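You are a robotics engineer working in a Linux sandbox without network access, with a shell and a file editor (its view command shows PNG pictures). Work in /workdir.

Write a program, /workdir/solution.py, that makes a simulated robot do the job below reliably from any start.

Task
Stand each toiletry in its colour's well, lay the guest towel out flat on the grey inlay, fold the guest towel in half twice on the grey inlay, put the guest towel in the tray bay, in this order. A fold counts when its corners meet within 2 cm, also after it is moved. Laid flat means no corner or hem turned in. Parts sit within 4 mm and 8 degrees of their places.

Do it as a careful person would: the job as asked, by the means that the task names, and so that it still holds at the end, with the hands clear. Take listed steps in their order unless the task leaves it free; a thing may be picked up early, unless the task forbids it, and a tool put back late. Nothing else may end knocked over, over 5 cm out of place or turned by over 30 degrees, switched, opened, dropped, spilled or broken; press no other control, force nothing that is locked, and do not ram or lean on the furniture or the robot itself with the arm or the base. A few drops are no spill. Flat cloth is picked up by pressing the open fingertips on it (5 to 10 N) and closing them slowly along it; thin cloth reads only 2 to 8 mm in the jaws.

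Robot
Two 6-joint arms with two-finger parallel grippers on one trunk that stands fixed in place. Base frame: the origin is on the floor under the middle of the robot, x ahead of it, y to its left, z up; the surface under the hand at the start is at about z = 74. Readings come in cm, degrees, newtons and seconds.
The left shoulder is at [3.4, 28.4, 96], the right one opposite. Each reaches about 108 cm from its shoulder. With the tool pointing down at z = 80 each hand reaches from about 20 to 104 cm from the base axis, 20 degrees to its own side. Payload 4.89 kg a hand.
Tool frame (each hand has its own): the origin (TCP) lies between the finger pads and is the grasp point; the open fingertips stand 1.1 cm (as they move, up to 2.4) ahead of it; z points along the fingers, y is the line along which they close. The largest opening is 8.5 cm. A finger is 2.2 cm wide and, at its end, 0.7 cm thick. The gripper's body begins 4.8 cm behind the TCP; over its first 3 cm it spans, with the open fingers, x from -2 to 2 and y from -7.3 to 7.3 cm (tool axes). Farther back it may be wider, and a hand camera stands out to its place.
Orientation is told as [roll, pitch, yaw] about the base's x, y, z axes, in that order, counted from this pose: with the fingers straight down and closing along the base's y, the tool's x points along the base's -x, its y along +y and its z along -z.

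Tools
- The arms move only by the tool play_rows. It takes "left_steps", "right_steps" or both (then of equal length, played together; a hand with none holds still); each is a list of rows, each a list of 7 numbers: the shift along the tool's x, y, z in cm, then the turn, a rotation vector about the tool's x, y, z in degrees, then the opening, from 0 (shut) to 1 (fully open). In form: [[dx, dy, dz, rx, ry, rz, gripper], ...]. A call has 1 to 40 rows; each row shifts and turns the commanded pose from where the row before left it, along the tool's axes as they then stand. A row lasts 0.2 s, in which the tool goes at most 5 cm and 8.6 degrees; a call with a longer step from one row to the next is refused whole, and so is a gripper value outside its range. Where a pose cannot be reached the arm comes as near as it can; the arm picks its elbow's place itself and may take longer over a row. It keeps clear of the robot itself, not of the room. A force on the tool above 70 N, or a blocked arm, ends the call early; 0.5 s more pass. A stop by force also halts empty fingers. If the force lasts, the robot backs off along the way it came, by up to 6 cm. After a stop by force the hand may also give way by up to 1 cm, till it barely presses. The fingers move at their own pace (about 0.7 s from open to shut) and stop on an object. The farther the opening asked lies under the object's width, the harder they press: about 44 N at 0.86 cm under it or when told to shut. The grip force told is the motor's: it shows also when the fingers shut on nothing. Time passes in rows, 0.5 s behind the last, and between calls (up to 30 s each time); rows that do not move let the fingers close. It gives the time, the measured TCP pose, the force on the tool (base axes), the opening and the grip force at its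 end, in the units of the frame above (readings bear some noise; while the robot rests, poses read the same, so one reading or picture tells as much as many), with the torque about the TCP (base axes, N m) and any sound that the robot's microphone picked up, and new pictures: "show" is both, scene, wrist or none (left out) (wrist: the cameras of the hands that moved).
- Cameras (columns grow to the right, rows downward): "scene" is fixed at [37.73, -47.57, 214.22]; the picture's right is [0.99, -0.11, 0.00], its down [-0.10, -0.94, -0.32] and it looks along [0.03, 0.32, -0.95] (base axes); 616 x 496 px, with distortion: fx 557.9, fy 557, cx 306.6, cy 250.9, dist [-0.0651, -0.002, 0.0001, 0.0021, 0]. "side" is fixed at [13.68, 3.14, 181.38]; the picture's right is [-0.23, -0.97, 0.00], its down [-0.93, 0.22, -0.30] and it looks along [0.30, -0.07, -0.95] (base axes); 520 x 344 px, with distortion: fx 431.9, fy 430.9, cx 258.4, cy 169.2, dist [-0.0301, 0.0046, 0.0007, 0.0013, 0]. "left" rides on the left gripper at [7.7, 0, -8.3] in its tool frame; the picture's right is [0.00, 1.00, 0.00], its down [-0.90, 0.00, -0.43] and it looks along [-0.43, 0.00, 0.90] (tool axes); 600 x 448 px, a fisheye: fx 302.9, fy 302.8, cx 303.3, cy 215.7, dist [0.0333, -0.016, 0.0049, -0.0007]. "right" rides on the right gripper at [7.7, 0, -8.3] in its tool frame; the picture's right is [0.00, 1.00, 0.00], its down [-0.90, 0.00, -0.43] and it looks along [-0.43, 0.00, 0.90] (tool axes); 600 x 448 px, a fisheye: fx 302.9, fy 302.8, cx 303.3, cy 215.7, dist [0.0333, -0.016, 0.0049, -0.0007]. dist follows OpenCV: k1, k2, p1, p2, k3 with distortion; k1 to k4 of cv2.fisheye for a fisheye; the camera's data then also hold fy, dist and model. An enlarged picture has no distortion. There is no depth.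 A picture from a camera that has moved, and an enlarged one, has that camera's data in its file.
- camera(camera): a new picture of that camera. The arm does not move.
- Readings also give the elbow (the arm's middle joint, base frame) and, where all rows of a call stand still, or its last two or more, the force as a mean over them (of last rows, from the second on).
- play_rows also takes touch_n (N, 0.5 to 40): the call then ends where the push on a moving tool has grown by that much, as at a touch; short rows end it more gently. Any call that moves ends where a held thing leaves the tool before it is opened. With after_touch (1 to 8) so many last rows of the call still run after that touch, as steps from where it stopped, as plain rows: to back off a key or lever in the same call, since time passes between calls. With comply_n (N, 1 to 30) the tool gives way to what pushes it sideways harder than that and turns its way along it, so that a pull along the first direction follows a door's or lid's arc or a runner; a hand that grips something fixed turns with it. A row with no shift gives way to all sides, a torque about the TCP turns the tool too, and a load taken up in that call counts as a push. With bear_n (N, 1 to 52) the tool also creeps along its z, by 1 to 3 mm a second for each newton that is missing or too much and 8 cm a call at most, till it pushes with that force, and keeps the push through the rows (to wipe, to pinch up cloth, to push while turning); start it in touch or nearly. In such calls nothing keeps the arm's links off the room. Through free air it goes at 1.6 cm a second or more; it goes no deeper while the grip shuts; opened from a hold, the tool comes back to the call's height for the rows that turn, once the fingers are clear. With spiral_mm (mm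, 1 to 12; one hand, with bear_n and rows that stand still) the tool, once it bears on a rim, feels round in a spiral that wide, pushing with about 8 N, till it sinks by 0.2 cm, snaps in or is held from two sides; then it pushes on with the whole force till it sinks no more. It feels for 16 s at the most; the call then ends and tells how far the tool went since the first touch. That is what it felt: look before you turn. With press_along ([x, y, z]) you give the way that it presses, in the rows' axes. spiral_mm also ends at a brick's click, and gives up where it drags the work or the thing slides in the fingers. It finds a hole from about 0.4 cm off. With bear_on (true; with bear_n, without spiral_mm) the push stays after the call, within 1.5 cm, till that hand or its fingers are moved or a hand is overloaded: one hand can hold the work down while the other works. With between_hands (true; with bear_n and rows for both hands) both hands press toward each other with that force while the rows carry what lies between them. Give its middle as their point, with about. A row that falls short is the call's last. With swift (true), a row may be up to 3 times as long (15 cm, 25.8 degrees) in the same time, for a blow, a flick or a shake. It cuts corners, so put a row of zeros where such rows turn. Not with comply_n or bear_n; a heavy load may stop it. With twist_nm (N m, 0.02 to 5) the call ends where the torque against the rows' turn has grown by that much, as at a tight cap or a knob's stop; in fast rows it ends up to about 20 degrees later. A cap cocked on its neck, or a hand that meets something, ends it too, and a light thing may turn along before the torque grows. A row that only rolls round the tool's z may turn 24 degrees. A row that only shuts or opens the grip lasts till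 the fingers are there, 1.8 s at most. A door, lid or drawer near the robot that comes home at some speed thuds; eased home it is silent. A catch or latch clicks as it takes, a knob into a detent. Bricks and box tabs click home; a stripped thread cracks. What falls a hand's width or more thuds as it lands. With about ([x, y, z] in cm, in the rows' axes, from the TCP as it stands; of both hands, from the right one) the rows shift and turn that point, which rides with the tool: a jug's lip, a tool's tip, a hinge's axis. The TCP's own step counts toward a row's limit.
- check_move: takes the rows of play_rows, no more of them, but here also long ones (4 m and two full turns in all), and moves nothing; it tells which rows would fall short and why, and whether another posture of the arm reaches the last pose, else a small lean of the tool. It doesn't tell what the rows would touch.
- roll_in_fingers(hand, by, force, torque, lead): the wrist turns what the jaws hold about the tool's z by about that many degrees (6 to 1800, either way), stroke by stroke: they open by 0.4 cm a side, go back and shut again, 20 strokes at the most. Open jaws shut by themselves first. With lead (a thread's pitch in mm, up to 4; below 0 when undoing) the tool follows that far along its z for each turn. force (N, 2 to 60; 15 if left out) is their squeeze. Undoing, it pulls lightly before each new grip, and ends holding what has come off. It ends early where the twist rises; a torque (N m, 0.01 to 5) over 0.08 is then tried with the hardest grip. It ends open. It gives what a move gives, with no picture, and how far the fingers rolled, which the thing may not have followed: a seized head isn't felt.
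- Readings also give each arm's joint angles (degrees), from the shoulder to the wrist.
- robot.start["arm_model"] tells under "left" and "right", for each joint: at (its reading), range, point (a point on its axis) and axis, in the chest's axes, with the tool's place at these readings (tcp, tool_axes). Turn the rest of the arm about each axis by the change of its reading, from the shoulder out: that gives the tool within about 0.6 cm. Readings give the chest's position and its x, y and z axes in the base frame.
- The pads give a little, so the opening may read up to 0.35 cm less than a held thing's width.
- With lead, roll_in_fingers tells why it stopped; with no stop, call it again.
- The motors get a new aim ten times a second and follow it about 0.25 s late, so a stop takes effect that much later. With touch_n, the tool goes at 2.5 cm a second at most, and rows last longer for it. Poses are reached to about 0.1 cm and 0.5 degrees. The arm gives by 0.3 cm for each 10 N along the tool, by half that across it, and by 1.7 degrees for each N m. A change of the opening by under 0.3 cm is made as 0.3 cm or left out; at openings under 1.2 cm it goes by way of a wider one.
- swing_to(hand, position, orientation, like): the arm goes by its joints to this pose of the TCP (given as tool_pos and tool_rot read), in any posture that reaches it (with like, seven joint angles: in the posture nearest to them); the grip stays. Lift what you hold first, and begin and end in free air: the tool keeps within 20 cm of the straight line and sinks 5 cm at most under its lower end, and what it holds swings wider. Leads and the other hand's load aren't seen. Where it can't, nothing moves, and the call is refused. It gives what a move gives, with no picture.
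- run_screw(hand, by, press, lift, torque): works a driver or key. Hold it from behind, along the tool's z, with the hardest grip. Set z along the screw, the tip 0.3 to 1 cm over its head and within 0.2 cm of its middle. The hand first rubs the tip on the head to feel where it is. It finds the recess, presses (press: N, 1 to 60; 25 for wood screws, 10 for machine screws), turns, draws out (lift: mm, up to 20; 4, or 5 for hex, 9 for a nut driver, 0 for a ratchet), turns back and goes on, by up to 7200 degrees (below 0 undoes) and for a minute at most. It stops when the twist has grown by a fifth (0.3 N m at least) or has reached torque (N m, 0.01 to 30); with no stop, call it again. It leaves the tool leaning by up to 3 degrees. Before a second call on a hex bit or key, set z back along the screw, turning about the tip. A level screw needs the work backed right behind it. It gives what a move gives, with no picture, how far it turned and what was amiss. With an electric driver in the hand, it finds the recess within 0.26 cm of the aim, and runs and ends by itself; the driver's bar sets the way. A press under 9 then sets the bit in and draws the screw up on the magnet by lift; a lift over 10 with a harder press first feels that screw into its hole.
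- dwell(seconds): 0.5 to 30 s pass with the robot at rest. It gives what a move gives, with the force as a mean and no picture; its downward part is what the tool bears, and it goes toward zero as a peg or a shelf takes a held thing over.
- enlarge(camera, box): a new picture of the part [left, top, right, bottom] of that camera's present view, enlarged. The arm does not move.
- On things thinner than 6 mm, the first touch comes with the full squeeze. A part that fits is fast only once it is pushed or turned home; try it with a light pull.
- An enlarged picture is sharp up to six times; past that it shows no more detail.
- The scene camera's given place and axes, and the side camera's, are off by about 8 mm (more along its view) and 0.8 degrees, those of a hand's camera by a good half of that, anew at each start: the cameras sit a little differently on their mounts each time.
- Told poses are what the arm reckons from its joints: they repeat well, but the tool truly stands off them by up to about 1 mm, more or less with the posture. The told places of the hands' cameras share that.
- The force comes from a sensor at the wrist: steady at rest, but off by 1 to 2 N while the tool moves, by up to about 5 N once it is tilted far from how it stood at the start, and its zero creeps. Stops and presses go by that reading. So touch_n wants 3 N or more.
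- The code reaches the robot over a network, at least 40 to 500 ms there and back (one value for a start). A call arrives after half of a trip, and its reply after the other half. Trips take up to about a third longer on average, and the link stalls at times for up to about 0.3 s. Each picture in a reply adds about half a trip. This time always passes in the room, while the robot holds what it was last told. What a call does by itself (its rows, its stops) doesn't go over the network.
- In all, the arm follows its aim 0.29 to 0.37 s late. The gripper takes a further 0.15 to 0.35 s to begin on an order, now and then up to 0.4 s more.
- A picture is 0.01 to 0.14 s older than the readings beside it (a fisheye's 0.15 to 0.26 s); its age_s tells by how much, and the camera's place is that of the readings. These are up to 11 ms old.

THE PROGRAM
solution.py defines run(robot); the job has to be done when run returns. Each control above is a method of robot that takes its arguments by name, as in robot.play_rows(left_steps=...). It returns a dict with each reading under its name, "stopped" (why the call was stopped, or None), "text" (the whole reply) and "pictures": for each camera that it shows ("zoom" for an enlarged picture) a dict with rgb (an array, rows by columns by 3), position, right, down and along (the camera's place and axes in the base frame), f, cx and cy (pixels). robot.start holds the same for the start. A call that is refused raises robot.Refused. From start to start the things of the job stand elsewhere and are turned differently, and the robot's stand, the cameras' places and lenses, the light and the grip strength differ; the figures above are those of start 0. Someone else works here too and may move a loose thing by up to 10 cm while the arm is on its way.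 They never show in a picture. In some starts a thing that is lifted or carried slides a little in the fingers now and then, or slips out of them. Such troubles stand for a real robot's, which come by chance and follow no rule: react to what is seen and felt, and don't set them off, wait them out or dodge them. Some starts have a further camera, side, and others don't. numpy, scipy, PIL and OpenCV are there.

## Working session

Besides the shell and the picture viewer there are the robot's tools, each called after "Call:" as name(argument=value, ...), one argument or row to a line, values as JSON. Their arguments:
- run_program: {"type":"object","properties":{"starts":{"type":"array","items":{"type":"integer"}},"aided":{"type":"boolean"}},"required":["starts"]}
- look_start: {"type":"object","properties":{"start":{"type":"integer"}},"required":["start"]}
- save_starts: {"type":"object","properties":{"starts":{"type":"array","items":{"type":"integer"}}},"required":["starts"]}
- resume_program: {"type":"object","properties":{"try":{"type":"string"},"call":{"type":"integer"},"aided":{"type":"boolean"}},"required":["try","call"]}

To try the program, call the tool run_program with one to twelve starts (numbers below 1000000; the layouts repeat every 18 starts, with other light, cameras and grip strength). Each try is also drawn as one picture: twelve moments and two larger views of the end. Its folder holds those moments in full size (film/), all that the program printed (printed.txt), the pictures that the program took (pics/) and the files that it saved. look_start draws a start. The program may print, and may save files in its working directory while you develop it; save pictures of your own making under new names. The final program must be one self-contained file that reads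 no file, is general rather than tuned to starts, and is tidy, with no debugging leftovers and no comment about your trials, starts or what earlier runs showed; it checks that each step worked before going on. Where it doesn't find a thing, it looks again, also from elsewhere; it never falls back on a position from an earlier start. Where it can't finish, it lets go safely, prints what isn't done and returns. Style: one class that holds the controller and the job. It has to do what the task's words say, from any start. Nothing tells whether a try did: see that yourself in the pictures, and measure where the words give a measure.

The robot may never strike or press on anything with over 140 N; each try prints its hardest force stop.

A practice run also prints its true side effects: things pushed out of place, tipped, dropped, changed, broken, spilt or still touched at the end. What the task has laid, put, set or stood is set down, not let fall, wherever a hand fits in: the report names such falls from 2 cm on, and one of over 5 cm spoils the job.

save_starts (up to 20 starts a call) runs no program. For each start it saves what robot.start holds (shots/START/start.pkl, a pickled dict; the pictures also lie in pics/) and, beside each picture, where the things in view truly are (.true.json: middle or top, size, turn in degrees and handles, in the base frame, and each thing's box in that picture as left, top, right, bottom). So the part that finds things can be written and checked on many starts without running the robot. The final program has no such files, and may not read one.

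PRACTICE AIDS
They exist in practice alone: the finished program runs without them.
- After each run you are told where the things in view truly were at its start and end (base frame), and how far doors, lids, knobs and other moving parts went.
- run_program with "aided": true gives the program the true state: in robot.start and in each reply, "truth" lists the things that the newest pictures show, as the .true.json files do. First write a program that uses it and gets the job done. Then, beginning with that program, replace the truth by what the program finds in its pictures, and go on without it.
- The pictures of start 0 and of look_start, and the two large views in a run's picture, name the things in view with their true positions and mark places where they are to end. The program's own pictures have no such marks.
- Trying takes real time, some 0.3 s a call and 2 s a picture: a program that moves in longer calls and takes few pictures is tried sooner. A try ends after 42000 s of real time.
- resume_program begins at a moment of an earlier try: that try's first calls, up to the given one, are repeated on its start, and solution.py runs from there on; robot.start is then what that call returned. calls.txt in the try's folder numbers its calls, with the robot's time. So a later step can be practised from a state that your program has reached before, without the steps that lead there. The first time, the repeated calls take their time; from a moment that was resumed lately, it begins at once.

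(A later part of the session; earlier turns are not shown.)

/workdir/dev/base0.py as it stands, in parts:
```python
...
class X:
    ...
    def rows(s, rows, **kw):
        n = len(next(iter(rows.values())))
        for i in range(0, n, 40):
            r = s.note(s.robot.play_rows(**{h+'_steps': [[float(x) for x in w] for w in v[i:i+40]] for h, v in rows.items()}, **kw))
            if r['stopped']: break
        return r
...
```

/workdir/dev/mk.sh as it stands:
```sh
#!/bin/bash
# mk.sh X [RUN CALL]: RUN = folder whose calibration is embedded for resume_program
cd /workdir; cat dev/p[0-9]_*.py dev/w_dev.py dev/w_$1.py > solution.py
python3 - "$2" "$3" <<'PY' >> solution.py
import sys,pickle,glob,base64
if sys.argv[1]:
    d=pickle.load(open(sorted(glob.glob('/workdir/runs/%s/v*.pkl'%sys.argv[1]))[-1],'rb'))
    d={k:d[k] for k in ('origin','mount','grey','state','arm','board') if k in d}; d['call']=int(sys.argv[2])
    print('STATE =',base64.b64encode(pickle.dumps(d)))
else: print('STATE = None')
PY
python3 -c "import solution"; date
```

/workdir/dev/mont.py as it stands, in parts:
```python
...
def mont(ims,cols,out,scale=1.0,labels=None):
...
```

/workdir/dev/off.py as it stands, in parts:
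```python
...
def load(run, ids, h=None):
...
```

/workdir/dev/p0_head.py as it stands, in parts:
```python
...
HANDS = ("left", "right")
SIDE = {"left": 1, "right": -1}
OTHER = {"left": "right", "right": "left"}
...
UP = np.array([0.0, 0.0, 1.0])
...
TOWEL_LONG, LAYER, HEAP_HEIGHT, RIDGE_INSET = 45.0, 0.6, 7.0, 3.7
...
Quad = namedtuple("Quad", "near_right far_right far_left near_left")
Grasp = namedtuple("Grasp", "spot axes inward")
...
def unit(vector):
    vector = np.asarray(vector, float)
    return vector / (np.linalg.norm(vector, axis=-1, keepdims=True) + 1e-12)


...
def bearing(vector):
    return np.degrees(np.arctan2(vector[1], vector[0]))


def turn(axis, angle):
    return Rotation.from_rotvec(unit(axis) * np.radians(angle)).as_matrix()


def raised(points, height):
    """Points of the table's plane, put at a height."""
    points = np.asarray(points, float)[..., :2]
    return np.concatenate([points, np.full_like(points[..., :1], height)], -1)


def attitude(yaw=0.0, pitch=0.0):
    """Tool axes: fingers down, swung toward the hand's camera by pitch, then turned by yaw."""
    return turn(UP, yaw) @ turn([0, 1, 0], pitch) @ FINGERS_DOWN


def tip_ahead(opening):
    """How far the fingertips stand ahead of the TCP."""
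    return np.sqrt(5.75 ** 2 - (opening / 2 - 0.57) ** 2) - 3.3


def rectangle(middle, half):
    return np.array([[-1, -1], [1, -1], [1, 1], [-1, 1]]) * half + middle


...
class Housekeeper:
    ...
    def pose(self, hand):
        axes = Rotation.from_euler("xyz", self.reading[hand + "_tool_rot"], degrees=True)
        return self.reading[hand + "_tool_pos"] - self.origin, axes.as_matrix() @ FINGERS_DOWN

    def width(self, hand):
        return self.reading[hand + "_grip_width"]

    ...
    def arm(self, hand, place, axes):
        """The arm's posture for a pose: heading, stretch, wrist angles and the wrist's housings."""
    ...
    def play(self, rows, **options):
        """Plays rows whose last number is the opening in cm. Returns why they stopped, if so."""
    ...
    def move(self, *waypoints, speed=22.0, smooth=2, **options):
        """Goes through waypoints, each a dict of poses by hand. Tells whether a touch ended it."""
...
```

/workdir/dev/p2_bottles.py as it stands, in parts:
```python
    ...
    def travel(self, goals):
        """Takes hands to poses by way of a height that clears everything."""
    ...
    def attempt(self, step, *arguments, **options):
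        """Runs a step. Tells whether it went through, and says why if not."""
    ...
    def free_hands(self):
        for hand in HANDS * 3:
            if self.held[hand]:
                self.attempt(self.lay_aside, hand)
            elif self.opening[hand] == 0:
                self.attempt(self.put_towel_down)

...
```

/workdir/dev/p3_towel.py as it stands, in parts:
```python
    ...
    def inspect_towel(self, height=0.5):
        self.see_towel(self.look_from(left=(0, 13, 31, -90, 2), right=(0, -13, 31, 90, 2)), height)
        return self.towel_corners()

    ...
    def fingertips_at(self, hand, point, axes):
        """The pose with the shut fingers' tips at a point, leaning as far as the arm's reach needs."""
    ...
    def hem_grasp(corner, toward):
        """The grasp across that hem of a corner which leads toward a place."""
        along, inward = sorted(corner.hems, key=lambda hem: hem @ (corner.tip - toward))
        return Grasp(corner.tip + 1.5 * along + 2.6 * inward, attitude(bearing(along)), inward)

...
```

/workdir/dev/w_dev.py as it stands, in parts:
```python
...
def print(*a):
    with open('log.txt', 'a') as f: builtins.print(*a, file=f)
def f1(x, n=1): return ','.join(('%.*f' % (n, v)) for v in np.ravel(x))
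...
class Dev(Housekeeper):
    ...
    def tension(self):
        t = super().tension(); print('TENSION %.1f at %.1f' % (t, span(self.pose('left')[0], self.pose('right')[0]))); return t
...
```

View /workdir/view/a.jpg

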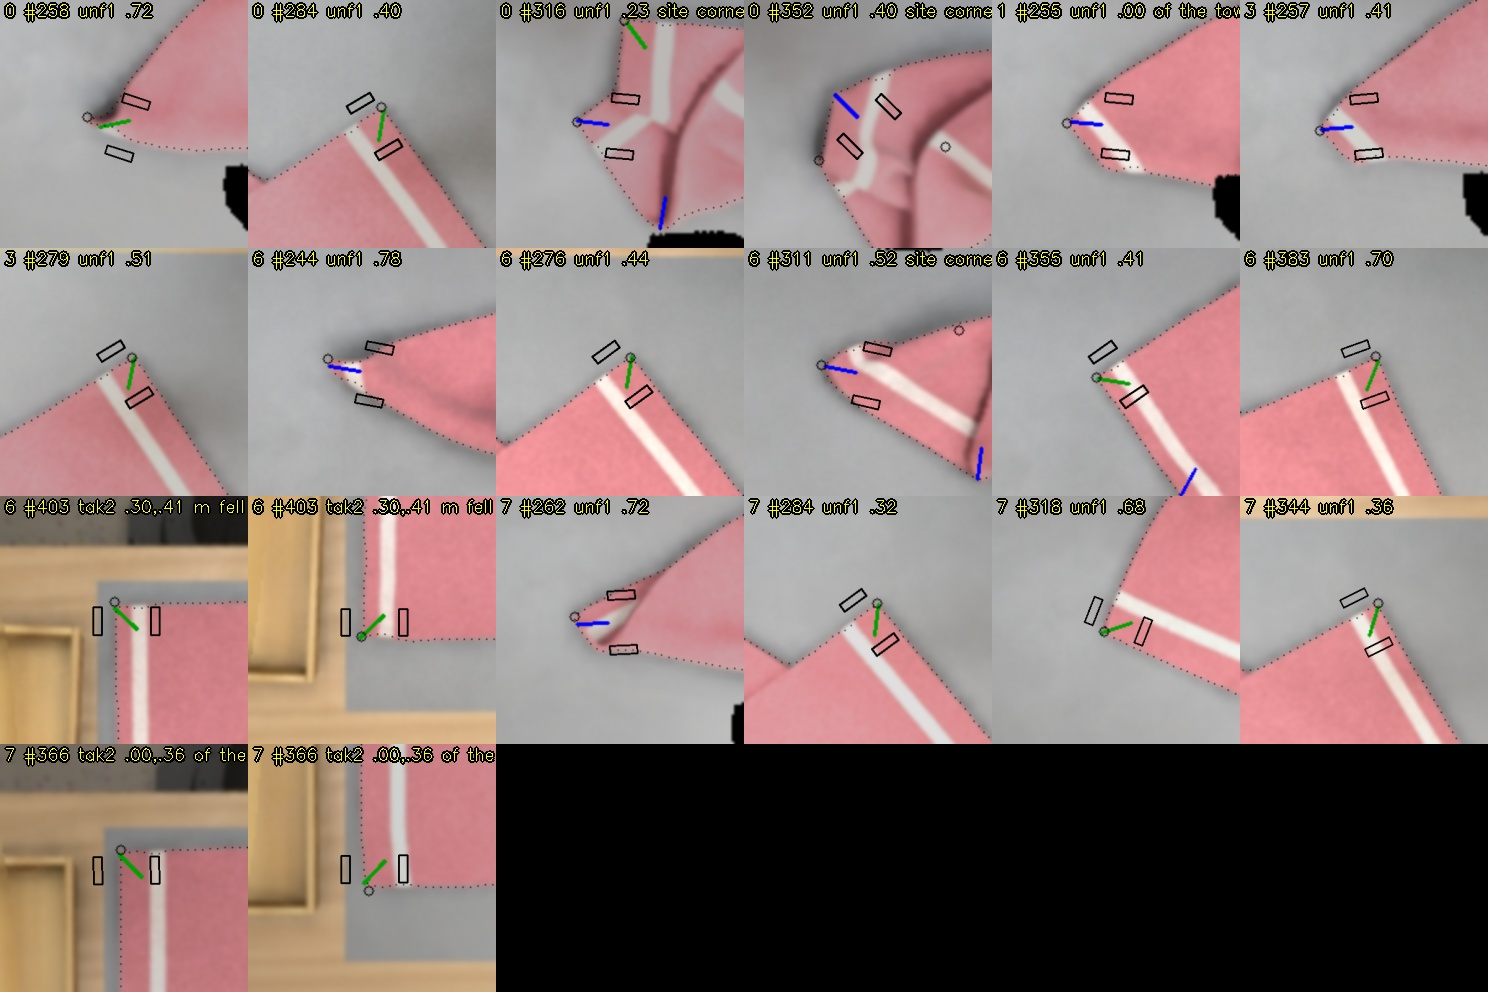

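```bash
cd /workdir/dev; cat > w_p.py <<'E'
def main(h):
    kinds = [('T',3.0,4.0),('H',2.6,3.7),('T',3.7,4.7),('H',3.3,4.4),('T',4.2,3.8),('H',3.8,3.6),('S',2.8,3.9),('S',3.4,4.4),('T',2.4,3.4)]
    for rnd in range(4):
        for kind, d, o in kinds:
            cs = h.inspect_towel()
            q = Quad(*[max(cs, key=lambda c: way @ c.tip) for way in rectangle([0, 0], 1)])
            pair = dict(left=q.near_left, right=q.near_right) if kind != 'S' else dict(left=q.near_right, right=q.far_right)
            g = {}
            for hand, c in pair.items():
                along, inward = sorted(c.hems, key=lambda hem: hem @ (c.tip - pair[OTHER[hand]].tip))
                if kind == 'T':
                    b = unit(along + inward); g[hand] = Grasp(c.tip + d * b, attitude(bearing(along - inward)), b)
                else: g[hand] = Grasp(c.tip + 1.4 * along + d * inward, attitude(bearing(along) if kind == 'H' else 0), inward)
            if kind == 'T': g = {k: x._replace(axes=attitude(180 + bearing(-x.axes[:, 0]))) if abs(h.arm(k, raised(x.spot, 3), x.axes).roll) > 160 else x for k, x in g.items()}
            ok = h.attempt(h.pinch, g, o); w = [h.width(k) for k in HANDS]; t = 0
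            if ok:
                P = {k: h.pose(k) for k in HANDS}; u = unit(P['left'][0] - P['right'][0])
                mid = (q.near_left.tip + q.near_right.tip) / 2; fix = raised(np.clip([-15.5, 0] - mid, -1, 1), 0)
                at = lambda s, z: {k: (P[k][0] + fix + SIDE[k] * s / 2 * u + z * UP, P[k][1]) for k in HANDS}
                try:
                    h.move(at(-1, 4), speed=6); t0 = h.tension()
                    for s in np.arange(0, 5, 0.6):
                        h.move(at(s, 4), speed=5, smooth=1); t = h.tension() - t0
                        if t > 5: break
                    h.move(at(0, 1.2), speed=5)
                except RuntimeError as e: t = -1
            print('CHECK', kind, d, o, 'flaw', f1([c.flaw for c in pair.values()]), 'w', f1(w, 2), f1([h.width(k) for k in HANDS], 2), 't%.0f' % t)
            h.attempt(h.release, HANDS, 2.8, (-3, 0) if kind != 'S' else (0, -2))
        cs = h.inspect_towel(); q = Quad(*[max(cs, key=lambda c: way @ c.tip) for way in rectangle([0, 0], 1)])
        h.long_hem = lambda c: {"left": h.hem_grasp(q.near_left, q.near_right.tip), "right": h.hem_grasp(q.near_right, q.near_left.tip)}
        h.relays = 0
        if not h.attempt(h.lay_out, cs): h.free_hands()
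E
grep -n "#35[89] \|#36[01] " /workdir/runs/032_start7/log.txt | cut -c1-80; ./mk.sh p 032_start7 359
```

```text
469:  #358 t831 spread_towel>lay_out>release L 14.0,19.9,10.4/0,-0,-90 F0,1,2 w2
470:  #359 t834 inspect_towel>look_from>travel L -0.0,12.8,31.0/3,0,-90 F0,1,1 w
471:  #360 V80 left spread_towel>inspect_towel>look_from
473:  #361 V81 right spread_towel>inspect_towel>look_from
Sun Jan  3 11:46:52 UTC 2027
```

Call:
resume_program(
  try="032_start7",
  call=359,
  aided=true,
)

```text
start 7: the program ran to its end; ended at 1803 s after 469 calls; force stops 0; side effects: none; picture: runs/033_start7/film.png
truly, at the start (base frame, cm): bath oil flask middle [58.3, 28.8, 78.7], turned 75.0 degrees; mouthwash flask middle [70.1, 34.3, 78.4], turned 103.0 degrees; hand cream flask middle [37.8, 25.7, 75.3], turned 96.0 degrees; bath salts jar middle [70.5, 25.0, 77.7], turned -80.0 degrees; sun lotion flask middle [61.1, 23.5, 78.5], turned -70.0 degrees; lip balm pot middle [45.0, 35.0, 75.5], turned -174.0 degrees; guest towel middle [61.9, 4.5, 76.3], its own corners [[57.8, 4.7, 74.3], [69.3, -4.7, 74.3], [73.8, 8.1, 74.3], [46.2, 7.2, 74.3]], 26% lying open; grey inlay top [56.0, -1.0, 74.0], turned -90.0 degrees; tray bay top [55.0, -38.1, 74.6], turned -90.0 degrees; work board middle [56.1, 28.0, 74.4], turned -84.0 degrees; bath tray middle [55.0, -41.5, 75.1], turned -90.0 degrees; blue shorts middle [104.7, 33.4, 78.1], its own corners (two of the hem, then the upper outer ends) [[98.9, 35.4, 74.2], [100.0, 24.0, 74.1], [110.4, 23.4, 74.2], [112.5, 36.2, 75.8]], the middle of its top edge [106.1, 27.3, 74.1], 15% lying open
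truly, at the end (base frame, cm): bath oil flask middle [67.5, -50.2, 78.4], turned -46.0 degrees; mouthwash flask middle [62.7, -50.2, 78.1], turned -16.0 degrees; hand cream flask middle [57.8, -50.1, 78.0], turned 4.0 degrees; bath salts jar middle [53.0, -50.2, 77.4], turned -169.0 degrees; sun lotion flask middle [48.0, -50.1, 78.2], turned -145.0 degrees; lip balm pot middle [43.1, -50.3, 77.0], turned -124.0 degrees; guest towel middle [53.9, -1.8, 74.3], its own corners [[69.5, -23.0, 74.3], [68.3, 20.8, 74.5], [40.0, 19.7, 74.3], [41.4, -24.3, 74.3]], 97% lying open; grey inlay top [56.0, -1.0, 74.0], turned -90.0 degrees; tray bay top [55.3, -38.2, 74.6], turned -90.0 degrees; work board middle [60.9, 27.7, 74.4], turned -75.0 degrees; bath tray middle [55.3, -41.6, 75.1], turned -90.0 degrees
truly, parts that move: letter box door of flat 7 turns from 0 (shut) to 88 (open) degrees: 0 at the start, 0 to 0 on the way, 0 at the end; letter flap of flat 7 turns from 0 (shut) to 80 (open) degrees: -0 at the start, -0 to -0 on the way, -0 at the end; letter box door of flat 8 turns from 0 (shut) to 88 (open) degrees: 0 at the start, 0 to 0 on the way, 0 at the end; letter flap of flat 8 turns from 0 (shut) to 80 (open) degrees: -0 at the start, -0 to -0 on the way, -0 at the end; letter box door of flat 6 turns from 0 (shut) to 88 (open) degrees: 0 at the start, 0 to 0 on the way, 0 at the end; letter box door of flat 5 turns from 0 (shut) to 88 (open) degrees: 0 at the start, 0 to 0 on the way, 0 at the end; letter box lock of flat 8 turns from 0 (shut) to 90 (open) degrees: 0 at the start, 0 to 0 on the way, 0 at the end; letter flap of flat 6 turns from 0 (shut) to 80 (open) degrees: -0 at the start, -0 to -0 on the way, -0 at the end
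None fails 27 real 3483
```

```bash
cd /workdir/dev; grep "^CHECK" /workdir/runs/033_start7/log.txt | sed 's/CHECK //' | nl -w2 -s' ' | sort -s -k2,4 | paste - - ; grep "^[a-z_]*: " /workdir/runs/033_start7/log.txt | sort | uniq -c; cat > t_board.py <<'E'
import sys,glob,pickle,numpy as np
for a in sys.argv[1:]:
  for r in sorted(glob.glob('/workdir/runs/'+a)):
    last=None;o=[]
    for f in sorted(glob.glob(r+'/v*.pkl')):
        d=pickle.load(open(f,'rb'))
        for t in d['truth'] or []:
            if t['name']=='work board':
                p=np.array([*t['centre'][:2],t.get('yaw',t.get('turn',0))],float)
                if last is not None and (abs(p-last)>[.35,.35,1.5]).any(): o.append('%s %s %s'%(f[-8:-4],d['where'].split('>')[-2:][0][:7],np.round(p-last,1)))
                last=p
    print(r.split('/')[-1],*o)
E
python3 t_board.py '03[23]_*' '013_*'
```

```text
 2 H 2.6 3.7 flaw 0.8,0.8 w 0.40,0.40 0.40,0.40 t6	11 H 2.6 3.7 flaw 0.4,0.8 w 0.29,0.40 0.29,0.40 t1
20 H 2.6 3.7 flaw 0.2,0.7 w 0.00,0.40 0.00,0.40 t0	29 H 2.6 3.7 flaw 0.3,0.7 w 0.00,0.36 0.00,0.36 t0
 4 H 3.3 4.4 flaw 0.6,0.9 w 0.00,0.43 0.00,0.43 t0	13 H 3.3 4.4 flaw 1.7,0.8 w 0.43,0.43 0.40,0.40 t5
22 H 3.3 4.4 flaw 0.3,0.7 w 0.00,0.52 0.00,0.52 t0	31 H 3.3 4.4 flaw 0.4,0.3 w 0.00,0.68 0.00,0.68 t0
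 6 H 3.8 3.6 flaw 0.8,0.9 w 0.40,0.32 0.40,0.32 t9	15 H 3.8 3.6 flaw 0.2,0.6 w 0.00,0.43 0.00,0.43 t0
24 H 3.8 3.6 flaw 0.2,0.9 w 0.00,0.49 0.00,0.49 t0	33 H 3.8 3.6 flaw 0.4,0.8 w 0.00,0.68 0.00,0.68 t0
 7 S 2.8 3.9 flaw 0.8,0.4 w 0.23,0.49 0.23,0.29 t5	16 S 2.8 3.9 flaw 0.9,0.5 w 0.00,0.40 0.00,0.40 t0
25 S 2.8 3.9 flaw 1.2,0.4 w 0.20,0.40 0.20,0.36 t6	34 S 2.8 3.9 flaw 0.4,0.9 w 0.36,0.40 0.36,0.36 t5
 8 S 3.4 4.4 flaw 0.6,0.5 w 0.52,0.36 0.52,0.32 t6	17 S 3.4 4.4 flaw 0.8,0.6 w 0.43,0.52 0.43,0.52 t8
26 S 3.4 4.4 flaw 0.5,0.6 w 0.43,0.40 0.40,0.36 t7	35 S 3.4 4.4 flaw 0.3,0.5 w 0.43,0.43 0.43,0.43 t5
 9 T 2.4 3.4 flaw 0.7,0.5 w 0.00,0.23 0.00,0.23 t0	18 T 2.4 3.4 flaw 0.4,0.3 w 0.00,0.23 0.00,0.23 t0
27 T 2.4 3.4 flaw 0.3,0.6 w 0.00,0.32 0.00,0.32 t0	36 T 2.4 3.4 flaw 0.4,0.4 w 0.00,0.32 0.00,0.32 t0
 1 T 3.0 4.0 flaw 0.3,0.3 w 0.00,0.29 0.00,0.29 t0	10 T 3.0 4.0 flaw 1.1,0.8 w 0.00,0.40 0.00,0.40 t0
19 T 3.0 4.0 flaw 0.4,0.8 w 0.00,0.43 0.00,0.43 t0	28 T 3.0 4.0 flaw 0.5,0.8 w 0.00,0.36 0.00,0.36 t0
 3 T 3.7 4.7 flaw 0.4,0.6 w 0.00,0.40 0.00,0.40 t0	12 T 3.7 4.7 flaw 1.1,0.5 w 0.16,0.40 0.00,0.40 t1
21 T 3.7 4.7 flaw 0.4,0.5 w 0.00,0.52 0.00,0.52 t0	30 T 3.7 4.7 flaw 0.2,0.6 w 0.00,0.49 0.00,0.49 t0
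 5 T 4.2 3.8 flaw 0.4,1.1 w 0.00,0.49 0.00,0.49 t0	14 T 4.2 3.8 flaw 0.5,0.3 w 0.32,0.43 0.32,0.43 t5
23 T 4.2 3.8 flaw 0.1,0.9 w 0.00,0.43 0.00,0.43 t0	32 T 4.2 3.8 flaw 0.3,0.6 w 0.00,0.43 0.00,0.43 t0
      4 lay_out: the left hand has no good hold of the towel
     23 pinch: the left hand has no good hold of the towel
032_start0
032_start1
032_start2
032_start3
032_start4
032_start6
032_start7
032_start8
033_start7 v023 inspect [ 1.3 -1.   3. ] v029 inspect [2.  0.6 3. ] v033 inspect [1.3 0.2 2. ]
013_start12
013_start14
013_start5
```

```bash
cd /workdir/dev; grep -B1 "t[0-9]* pinch " /workdir/runs/033_start7/log.txt | grep -v "^--" | sed -n '1,8p;13,16p;39,44p' | cut -c1-130; sed -i 's/(\\S\*)>pinch /(\\S*?)>?pinch /' gv.py; python3 gv.py 8 0.5 7 033 '#(36|37|38|39|4[89])'
```

```text
  #363 t842 pinch>travel L -15.7,20.4,4.1/-0,0,-138 F-1,1,2 w4.00/0 R -15.9,-23.1,4.2/0,0,138 F-0,1,0 w4.03/0 
  #364 t846 pinch L -14.4,18.9,2.7/0,0,-138 F-3,2,10 w0.00/19 R -14.5,-21.6,2.7/0,0,138 F-1,-2,10 w0.29/12 
  #370 t858 pinch>travel L -15.1,19.2,4.1/-0,-0,-99 F-0,1,1 w3.76/0 R -15.5,-22.2,4.2/-0,-0,98 F-0,1,-0 w3.67/0 
  #371 t863 pinch L -13.3,18.9,2.8/-0,-0,-100 F-0,1,5 w0.40/36 R -13.7,-21.9,2.7/0,-0,98 F-6,0,24 w0.40/35 
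  #390 t890 pinch>travel L -15.1,20.7,4.1/-0,0,-140 F-1,1,2 w4.72/0 R -15.5,-21.5,4.0/-0,-0,133 F1,1,-0 w4.72/0 
  #391 t895 pinch L -13.7,19.0,2.8/0,0,-140 F-1,3,9 w0.00/1 R -13.8,-20.0,2.6/0,-0,134 F-10,-2,34 w0.40/36 
  #397 t909 pinch>travel L -15.1,20.1,4.2/0,0,-98 F0,1,2 w4.39/0 R -15.6,-21.1,4.1/-0,0,95 F0,0,-0 w4.39/0 
  #398 t913 pinch L -12.9,19.7,2.7/-0,0,-98 F-2,1,9 w0.00/27 R -13.3,-20.9,2.7/0,-0,95 F-2,1,10 w0.43/23 
  #437 t985 pinch>travel L -16.3,-20.3,4.0/0,0,-0 F0,1,2 w3.96/0 R 9.9,-21.9,4.1/0,-0,-0 F0,1,-0 w3.92/0 
  #438 t989 pinch L -16.2,-18.5,2.7/0,-0,0 F-1,-1,11 w0.23/28 R 10.1,-20.0,2.7/-0,-0,-0 F-1,-3,9 w0.49/5 
  #455 t1018 pinch>travel L -15.9,-20.8,4.2/0,0,-0 F0,1,2 w4.45/0 R 9.9,-21.4,4.1/-0,0,-0 F0,0,0 w4.45/0 
  #456 t1022 pinch L -15.9,-18.7,2.7/-0,-0,-0 F-0,-0,10 w0.52/22 R 10.1,-19.3,2.7/-0,-0,-0 F0,-4,12 w0.36/36 
  #649 t1393 pinch>travel L -14.3,20.5,4.1/0,0,-103 F-0,1,2 w3.73/0 R -16.4,-21.0,4.2/-0,-0,99 F-0,1,1 w3.73/0 
  #650 t1397 pinch L -12.4,20.1,2.7/-0,-0,-103 F-3,2,9 w0.00/29 R -14.5,-20.7,2.7/0,-0,99 F-0,1,5 w0.40/35 
  #656 t1412 pinch>travel L -13.5,20.7,4.2/0,0,-147 F0,1,2 w4.68/0 R -15.9,-21.1,4.1/0,-0,137 F-0,1,0 w4.72/0 
  #657 t1416 pinch L -12.2,18.7,2.8/0,0,-147 F-0,2,4 w0.00/29 R -14.3,-19.4,2.6/0,-0,137 F-2,-1,13 w0.52/8 
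  #663 t1431 pinch>travel L -14.0,20.6,4.1/0,0,-101 F-0,1,2 w4.45/0 R -16.3,-21.1,4.0/0,0,97 F1,1,0 w4.39/0 
  #664 t1435 pinch L -11.8,20.2,2.8/0,0,-101 F-0,1,7 w0.00/29 R -14.1,-20.7,2.7/0,-0,97 F-3,1,11 w0.52/23 
```

View /workdir/view/a.jpg

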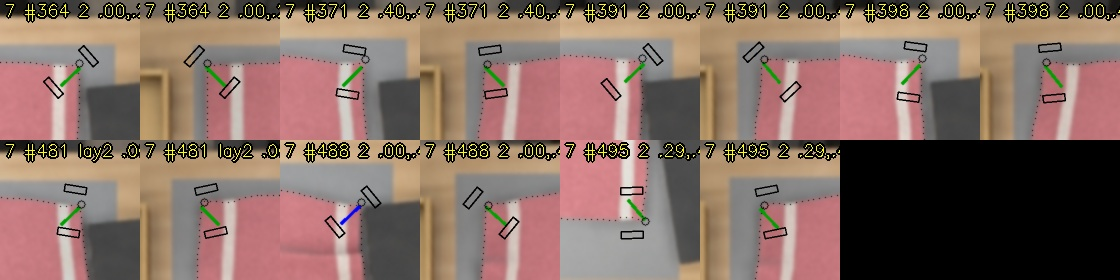

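```bash
cd /workdir/dev; python3 - <<'E'
import re,numpy as np
L=open('/workdir/runs/033_start7/log.txt').read().splitlines()
o=''
for l in L:
    if l.startswith('TRUE'):
        C=np.array([[float(x) for x in m] for m in re.findall(r'(-?[\d.]+),(-?[\d.]+),(-?[\d.]+)',l)[:4]]); o+=' %s %s\n'%(C[2],C[3][:2])
    if l.startswith('CHECK'): p=l.split(); o+=' '.join(p[1:3]+[p[7]])
print(' ; '.join(o.splitlines()[:24]))
E
grep -A1 "#361 " /workdir/runs/032_start7/log.txt | tail -1 | cut -c1-100;  grep -A1 "#360 " /workdir/runs/032_start7/log.txt | tail -1 | cut -c1-100
```

```text
 [-16.6  21.2   0.3] [-16.8 -23.6] ; T 3.0 0.00,0.29 [-16.4  20.6   0.3] [-16.3 -22.8] ; H 2.6 0.40,0.40 [-16.5  21.7   0.3] [-16.8 -22.3] ; T 3.7 0.00,0.40 [-16.5  21.1   0.3] [-16.7 -21.7] ; H 3.3 0.00,0.43 [-16.8  21.2   0.3] [-16.1 -22. ] ; T 4.2 0.00,0.49 [-16.4  21.    0.3] [-16.5 -21.7] ; H 3.8 0.40,0.32 [-14.   22.3   1.3] [-17.7 -21. ] ; S 2.8 0.23,0.49 [-15.9  22.3   1.2] [-17.3 -21.6] ; S 3.4 0.52,0.36 [-16.4  21.9   0.4] [-16.6 -22.2] ; T 2.4 0.00,0.23 [-16.1  21.2   0.3] [-16.3 -21.7] ;  [-14.5  21.6   0.3] [-15.4 -21.7] ; T 3.0 0.00,0.40 [-12.8  19.9   0.3] [-15.8 -21.5] ; H 2.6 0.29,0.40 [-13.9  19.9   0.3] [-17.6 -22.4] ; T 3.7 0.16,0.40 [-12.6  19.6   0.3] [-17.7 -22.9] ; H 3.3 0.43,0.43 [-15.1  21.5   0.3] [-18.7 -22.3] ; T 4.2 0.32,0.43 [-14.5  22.5   0.3] [-18.3 -21.3] ; H 3.8 0.00,0.43 [-14.5  22.2   0.3] [-17.7 -21.5] ; S 2.8 0.00,0.40 [-14.8  22.1   0.3] [-18.  -21.7] ; S 3.4 0.43,0.52 [-14.8  22.1   0.3] [-17.7 -22.3] ; T 2.4 0.00,0.23 [-14.8  22.    0.3] [-17.3 -21.7] ;  [-14.9  22.    0.3] [-16.7 -22.1] ; T 3.0 0.00,0.43 [-15.   22.2   0.3] [-17.1 -21.6] ; H 2.6 0.00,0.40 [-14.7  21.9   0.3] [-17.2 -21.7] ; T 3.7 0.00,0.52 [-15.1  22.1   0.3] [-17.4 -21.6]
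SEEN area 1332 -16.5,-23.9 46 f0.2 s0.9 | 12.4,-23.4 138 f0.3 s-0.9 | 13.1,20.5 -138 f0.4 s0.9 | -16
TRUE  12.7,-23.0,0.3 | 12.8,20.6,0.9 | -16.6,21.2,0.3 | -16.8,-23.6,0.3 top 0.9 open 1.0 
```

```bash
cd /workdir/dev; cat > w_p.py <<'E'
def xpinch(self, grasps, opening, force=10, n=5, keep=1):
    self.opening.update(dict.fromkeys(grasps, opening))
    widths = np.linspace(opening, 0, n + 1); goals, rows = {}, {}
    for hand, (spot, axes, inward) in grasps.items():
        closing = axes[:, 1] * np.sign(axes[:2, 1] @ inward) / 2
        height = max(LAYER - opening * closing[2], (opening + 1.4) * closing[2]) + 1.1
        goals[hand] = self.fingertips_at(hand, raised(spot - opening * closing[:2], height - tip_ahead(0) + tip_ahead(opening)), axes)
        stride = keep * (widths[0] - widths[1]) * closing * [1, 1, -1] @ goals[hand][1]
        rows[hand] = [[0] * 6 + [opening]] * 8 + [[*stride, 0, 0, 0, width] for width in widths[1:]] + [[0] * 7] * 4
    self.travel(goals); self.opening.update(dict.fromkeys(grasps, 0)); self.play(rows, bear_n=force)
def main(h):
    kinds = [(2.6,3.7,0,{}), (2.6,3.7,6,{}), (2.6,3.7,13,{}), (3.2,4.2,22,{}), (2.6,3.7,0,dict(force=18)), (2.6,3.7,0,dict(n=12)), (2.6,3.7,0,dict(keep=0)),
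             (5.6,4.8,0,{}), (3.3,4.4,7,dict(force=15))]
    for rnd in range(4):
        for d, o, lean, opt in kinds:
            cs = h.inspect_towel()
            q = Quad(*[max(cs, key=lambda c: way @ c.tip) for way in rectangle([0, 0], 1)])
            pair = dict(left=q.near_left, right=q.near_right); g = {}
            for hand, c in pair.items():
                along, inward = sorted(c.hems, key=lambda hem: hem @ (c.tip - pair[OTHER[hand]].tip))
                g[hand] = Grasp(c.tip + 1.4 * along + d * inward, turn(np.cross(raised(inward, 0), UP), lean) @ attitude(bearing(along)), inward)
            xpinch(h, g, o, **opt); w = [h.width(k) for k in HANDS]
            mid = (q.near_left.tip + q.near_right.tip) / 2; fix = raised(np.clip([-16.5, -1] - mid, -1, 1), 1.2) - [0.7, 0, 0]
            h.attempt(h.shift, HANDS, fix, speed=5)
            print('CHECK', d, o, lean, str(opt).replace(' ', ''), 'flaw', f1([c.flaw for c in pair.values()]), 'w', f1(w, 2), f1([h.width(k) for k in HANDS], 2))
            h.attempt(h.release, HANDS, 2.8, (-3, 0))
E
./mk.sh p 032_start7 359
```

```text
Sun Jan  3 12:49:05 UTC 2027
```

Call:
resume_program(
  try="032_start7",
  call=359,
  aided=true,
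)

```text
start 7: the program ran to its end; ended at 1542 s after 288 calls; force stops 7, the hardest at 111 N; side effects: none; picture: runs/034_start7/film.png
truly, at the start (base frame, cm): bath oil flask middle [58.3, 28.8, 78.7], turned 75.0 degrees; mouthwash flask middle [70.1, 34.3, 78.4], turned 103.0 degrees; hand cream flask middle [37.8, 25.7, 75.3], turned 96.0 degrees; bath salts jar middle [70.5, 25.0, 77.7], turned -80.0 degrees; sun lotion flask middle [61.1, 23.5, 78.5], turned -70.0 degrees; lip balm pot middle [45.0, 35.0, 75.5], turned -174.0 degrees; guest towel middle [61.9, 4.5, 76.3], its own corners [[57.8, 4.7, 74.3], [69.3, -4.7, 74.3], [73.8, 8.1, 74.3], [46.2, 7.2, 74.3]], 26% lying open; grey inlay top [56.0, -1.0, 74.0], turned -90.0 degrees; tray bay top [55.0, -38.1, 74.6], turned -90.0 degrees; work board middle [56.1, 28.0, 74.4], turned -84.0 degrees; bath tray middle [55.0, -41.5, 75.1], turned -90.0 degrees; blue shorts middle [104.7, 33.4, 78.1], its own corners (two of the hem, then the upper outer ends) [[98.9, 35.4, 74.2], [100.0, 24.0, 74.1], [110.4, 23.4, 74.2], [112.5, 36.2, 75.8]], the middle of its top edge [106.1, 27.3, 74.1], 15% lying open
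truly, at the end (base frame, cm): bath oil flask middle [67.5, -50.2, 78.4], turned -46.0 degrees; mouthwash flask middle [62.7, -50.2, 78.1], turned -16.0 degrees; hand cream flask middle [57.8, -50.1, 78.0], turned 4.0 degrees; bath salts jar middle [53.0, -50.2, 77.4], turned -169.0 degrees; sun lotion flask middle [48.0, -50.1, 78.2], turned -145.0 degrees; lip balm pot middle [43.1, -50.3, 77.0], turned -124.0 degrees; guest towel middle [50.3, -1.9, 74.3], its own corners [[65.0, -23.8, 74.3], [63.8, 20.8, 74.8], [35.0, 19.8, 74.3], [35.7, -24.0, 74.5]], 100% lying open; grey inlay top [56.0, -1.0, 74.0], turned -90.0 degrees; tray bay top [55.3, -38.2, 74.6], turned -90.0 degrees; work board middle [56.1, 28.0, 74.4], turned -84.0 degrees; bath tray middle [55.3, -41.6, 75.1], turned -90.0 degrees; letter box door of flat 8 middle [39.2, -64.6, 100.7], turned to 0.0 degrees (shut 0.0, open 88.0)
truly, parts that move: letter box door of flat 8 turns from 0 (shut) to 88 (open) degrees: 0 at the start, 0 to 0 on the way, 0 at the end
None fails 1 real 1565
```

```bash
cd /workdir/dev; cat > ck.sh <<'E'
grep "^CHECK" /workdir/runs/$1*/log.txt | sed 's/CHECK //; s/flaw /f/; s/0\././g' | nl -w2 -s' ' | sort -s -b -k2,5 | paste - - ; grep "^[a-z_]*: " /workdir/runs/$1*/log.txt | cut -c1-70| sort | uniq -c; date
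E
sh ck.sh 034
```

```text
 5 2.6 3.7 0 {'force':18} f.6,.4 w .43,.32 .43,.36	14 2.6 3.7 0 {'force':18} f.4,.4 w .43,.49 .43,.43
23 2.6 3.7 0 {'force':18} f.5,.8 w .40,.29 .40,.29	32 2.6 3.7 0 {'force':18} f.5,.4 w .40,.29 .40,.29
 7 2.6 3.7 0 {'keep':0} f.6,.2 w .36,.72 .36,.29	16 2.6 3.7 0 {'keep':0} f.5,.3 w .65,.68 .49,.29
25 2.6 3.7 0 {'keep':0} f.6,.6 w .56,.65 .52,.29	34 2.6 3.7 0 {'keep':0} f.5,.4 w .88,.72 .85,.29
 6 2.6 3.7 0 {'n':12} f.4,.4 w .40,.29 .40,.23	15 2.6 3.7 0 {'n':12} f.5,.4 w .36,.32 .36,.32
24 2.6 3.7 0 {'n':12} f.5,.4 w .40,.32 .40,.32	33 2.6 3.7 0 {'n':12} f.3,.4 w .40,.43 .40,.36
 1 2.6 3.7 0 {} f.3,.3 w .36,.23 .36,.23	10 2.6 3.7 0 {} f.5,.2 w .40,.23 .40,.23
19 2.6 3.7 0 {} f.3,.3 w .40,.56 .40,.56	28 2.6 3.7 0 {} f.5,.3 w .00,.23 .00,.23
 3 2.6 3.7 13 {} f.5,.3 w .40,.23 .40,.23	12 2.6 3.7 13 {} f.4,.3 w .40,.29 .40,.23
21 2.6 3.7 13 {} f.3,.3 w .36,.23 .36,.23	30 2.6 3.7 13 {} f.5,.4 w .40,.29 .40,.29
 2 2.6 3.7 6 {} f.3,.4 w .40,.29 .40,.29	11 2.6 3.7 6 {} f.6,.6 w .40,.29 .40,.29
20 2.6 3.7 6 {} f.4,.5 w .40,.29 .40,.29	29 2.6 3.7 6 {} f.5,.6 w .40,.40 .40,.40
 4 3.2 4.2 22 {} f.6,.3 w .49,.23 .43,.23	13 3.2 4.2 22 {} f.5,.5 w .52,.23 .43,.23
22 3.2 4.2 22 {} f.5,.6 w .49,.00 .43,.00	31 3.2 4.2 22 {} f.6,.6 w .49,.23 .43,.23
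 9 3.3 4.4 7 {'force':15} f.4,.5 w .68,.85 .59,.29	18 3.3 4.4 7 {'force':15} f.4,.5 w .79,2.81 .43,.49
27 3.3 4.4 7 {'force':15} f.4,.4 w 1.40,.79 .43,.36	36 3.3 4.4 7 {'force':15} f.5,.4 w 1.67,1.64 .43,.32
 8 5.6 4.8 0 {} f.6,.4 w .43,.52 .40,.43	17 5.6 4.8 0 {} f.4,.3 w .49,.52 .40,.43
26 5.6 4.8 0 {} f.6,.3 w .40,.65 .40,.49	35 5.6 4.8 0 {} f.1,.4 w .56,.85 .52,.85
      1 shift: stopped in row 2 (left hand): the force on the tool passed its 
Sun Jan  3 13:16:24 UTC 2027
```

```bash
cd /workdir/dev; grep -B1 "passed\|stopped" /workdir/runs/034_start7/log.txt | grep -v "^--" | sed 's/stopped in //; s/the force on the tool//' | cut -c1-190 | head -16; grep -A1 "travel L -1" /workdir/runs/034_start7/log.txt | grep -v "travel\|^--" | sed -E 's/.* F-?[0-9]+,-?[0-9]+,(-?[0-9]+) w.* F-?[0-9]+,-?[0-9]+,(-?[0-9]+) w.*/\1,\2/' | paste - - - - - - - - -
```

```text
  #396 t918  L -14.2,19.6,2.7/-0,-1,-94 F1,-0,10 w0.43/22 R -13.7,-22.1,2.6/0,-0,91 F-16,-2,61 w0.32/10 
  #397 t919 shift L -14.2,19.5,2.7/-0,-1,-94 F-1,1,6 w0.43/22 R -13.7,-22.0,2.7/0,-0,91 F-2,2,5 w0.36/10 row 2 (left hand):  passed its limit at 83 N (the readings
shift: row 2 (left hand):  passed its limit at 83 N (the readings are from after the stop); the commanded pose is now the measured one
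  #427 t1001 travel L -17.0,19.6,3.7/0,-7,-92 F0,1,2 w4.45/0 R -16.3,-22.3,3.7/-1,-7,95 F-0,0,0 w4.39/0 
  #428 t1004  L -16.4,19.5,2.6/0,-6,-92 F1,1,9 w0.68/9 R -15.6,-22.3,2.6/-0,-6,96 F-1,1,8 w0.85/1 row 12 (right hand):  passed its limit at 80 N (the readin
  #499 t1178 travel L -17.5,19.9,3.6/0,-7,-93 F-0,1,2 w4.36/0 R -17.4,-22.0,3.6/-0,-7,94 F0,0,0 w4.39/0 
  #500 t1181  L -16.6,19.8,2.7/0,-7,-93 F-1,2,6 w0.79/2 R -16.5,-21.9,2.6/-0,-6,94 F-2,0,6 w2.81/4 row 12 (right hand):  passed its limit at 87 N (the readin
  #539 t1270 travel L -17.9,19.8,3.9/-0,0,-94 F-1,1,2 w3.64/0 R -16.9,-22.0,4.0/0,0,100 F0,0,0 w3.73/0 
  #540 t1275  L -16.0,19.6,2.7/-0,-1,-94 F-1,0,8 w0.40/36 R -15.1,-21.6,2.9/0,-0,100 F2,1,3 w0.29/36 row 17 (right hand):  passed its limit at 90 N (the readin
  #571 t1356 travel L -18.3,19.8,3.7/1,-7,-92 F-1,1,2 w4.36/0 R -17.6,-22.0,3.6/-0,-7,95 F0,1,1 w4.48/0 
  #572 t1358  L -17.5,19.9,2.6/0,-6,-92 F1,0,9 w1.40/2 R -16.7,-22.0,2.6/0,-7,95 F-0,1,6 w0.79/2 row 12 (right hand):  passed its limit at 111 N (the readi
  #611 t1447 travel L -18.2,19.9,4.1/0,0,-94 F-1,2,3 w3.73/0 R -17.4,-22.0,4.0/-0,-0,96 F0,0,1 w3.67/0 
  #612 t1452  L -16.3,19.7,2.7/-0,-0,-94 F-3,0,9 w0.40/36 R -15.4,-21.8,2.8/0,-0,96 F-0,1,3 w0.29/36 row 17 (left hand):  passed its limit at 80 N (the reading
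  #643 t1532 travel L -18.4,19.8,3.7/0,-7,-94 F-1,1,1 w4.39/0 R -18.3,-22.0,3.6/-0,-7,93 F0,1,0 w4.39/0 
  #644 t1535  L -17.7,19.7,2.6/0,-7,-94 F-1,2,9 w1.67/1 R -17.7,-22.0,2.6/0,-6,93 F-2,2,8 w1.64/0 row 11 (right hand):  passed its limit at 84 N (the readin
10,11	4,14	8,10	6,7	10,61	12,11	10,10	11,10	9,8
6,10	7,10	6,11	9,10	6,14	15,8	10,11	13,10	6,6
8,12	7,14	10,10	10,7	8,3	7,9	10,10	10,11	9,6
8,9	11,10	9,10	7,10	9,3	11,10	10,10	9,11	9,8
```

```bash
cd /workdir/dev
python3 - <<'E'
from tv import *
r='/workdir/runs/032_start0'
raw=lambda i:np.ascontiguousarray(load(r,[i])[1][0].picture['rgb'][...,::-1])
mont([raw(72),raw(77),raw(78),raw(81),raw(82),raw(83)],3,'/workdir/view/a.jpg',.85,['72','77','78','81','82','83'])
E
grep "TENSION" /workdir/runs/032_start0/log.txt | awk '$2>1{printf "%s@%s ",$2,$4}'; echo; for s in 3 6 7; do grep "TENSION" /workdir/runs/032_start$s/log.txt | awk '$2>1.5{printf "%s@%s ",$2,$4}'; echo; done
```

```text
2.7@37.7 1.1@41.4 1.3@42.0 2.3@42.6 1.1@39.0 1.8@39.6 2.5@40.2 
1.9@39.9 2.7@42.1 2.5@43.0 
1.9@38.4 3.8@39.1 1.6@41.0 2.3@41.6 2.7@41.5 
3.4@37.2 4.1@42.5 
```

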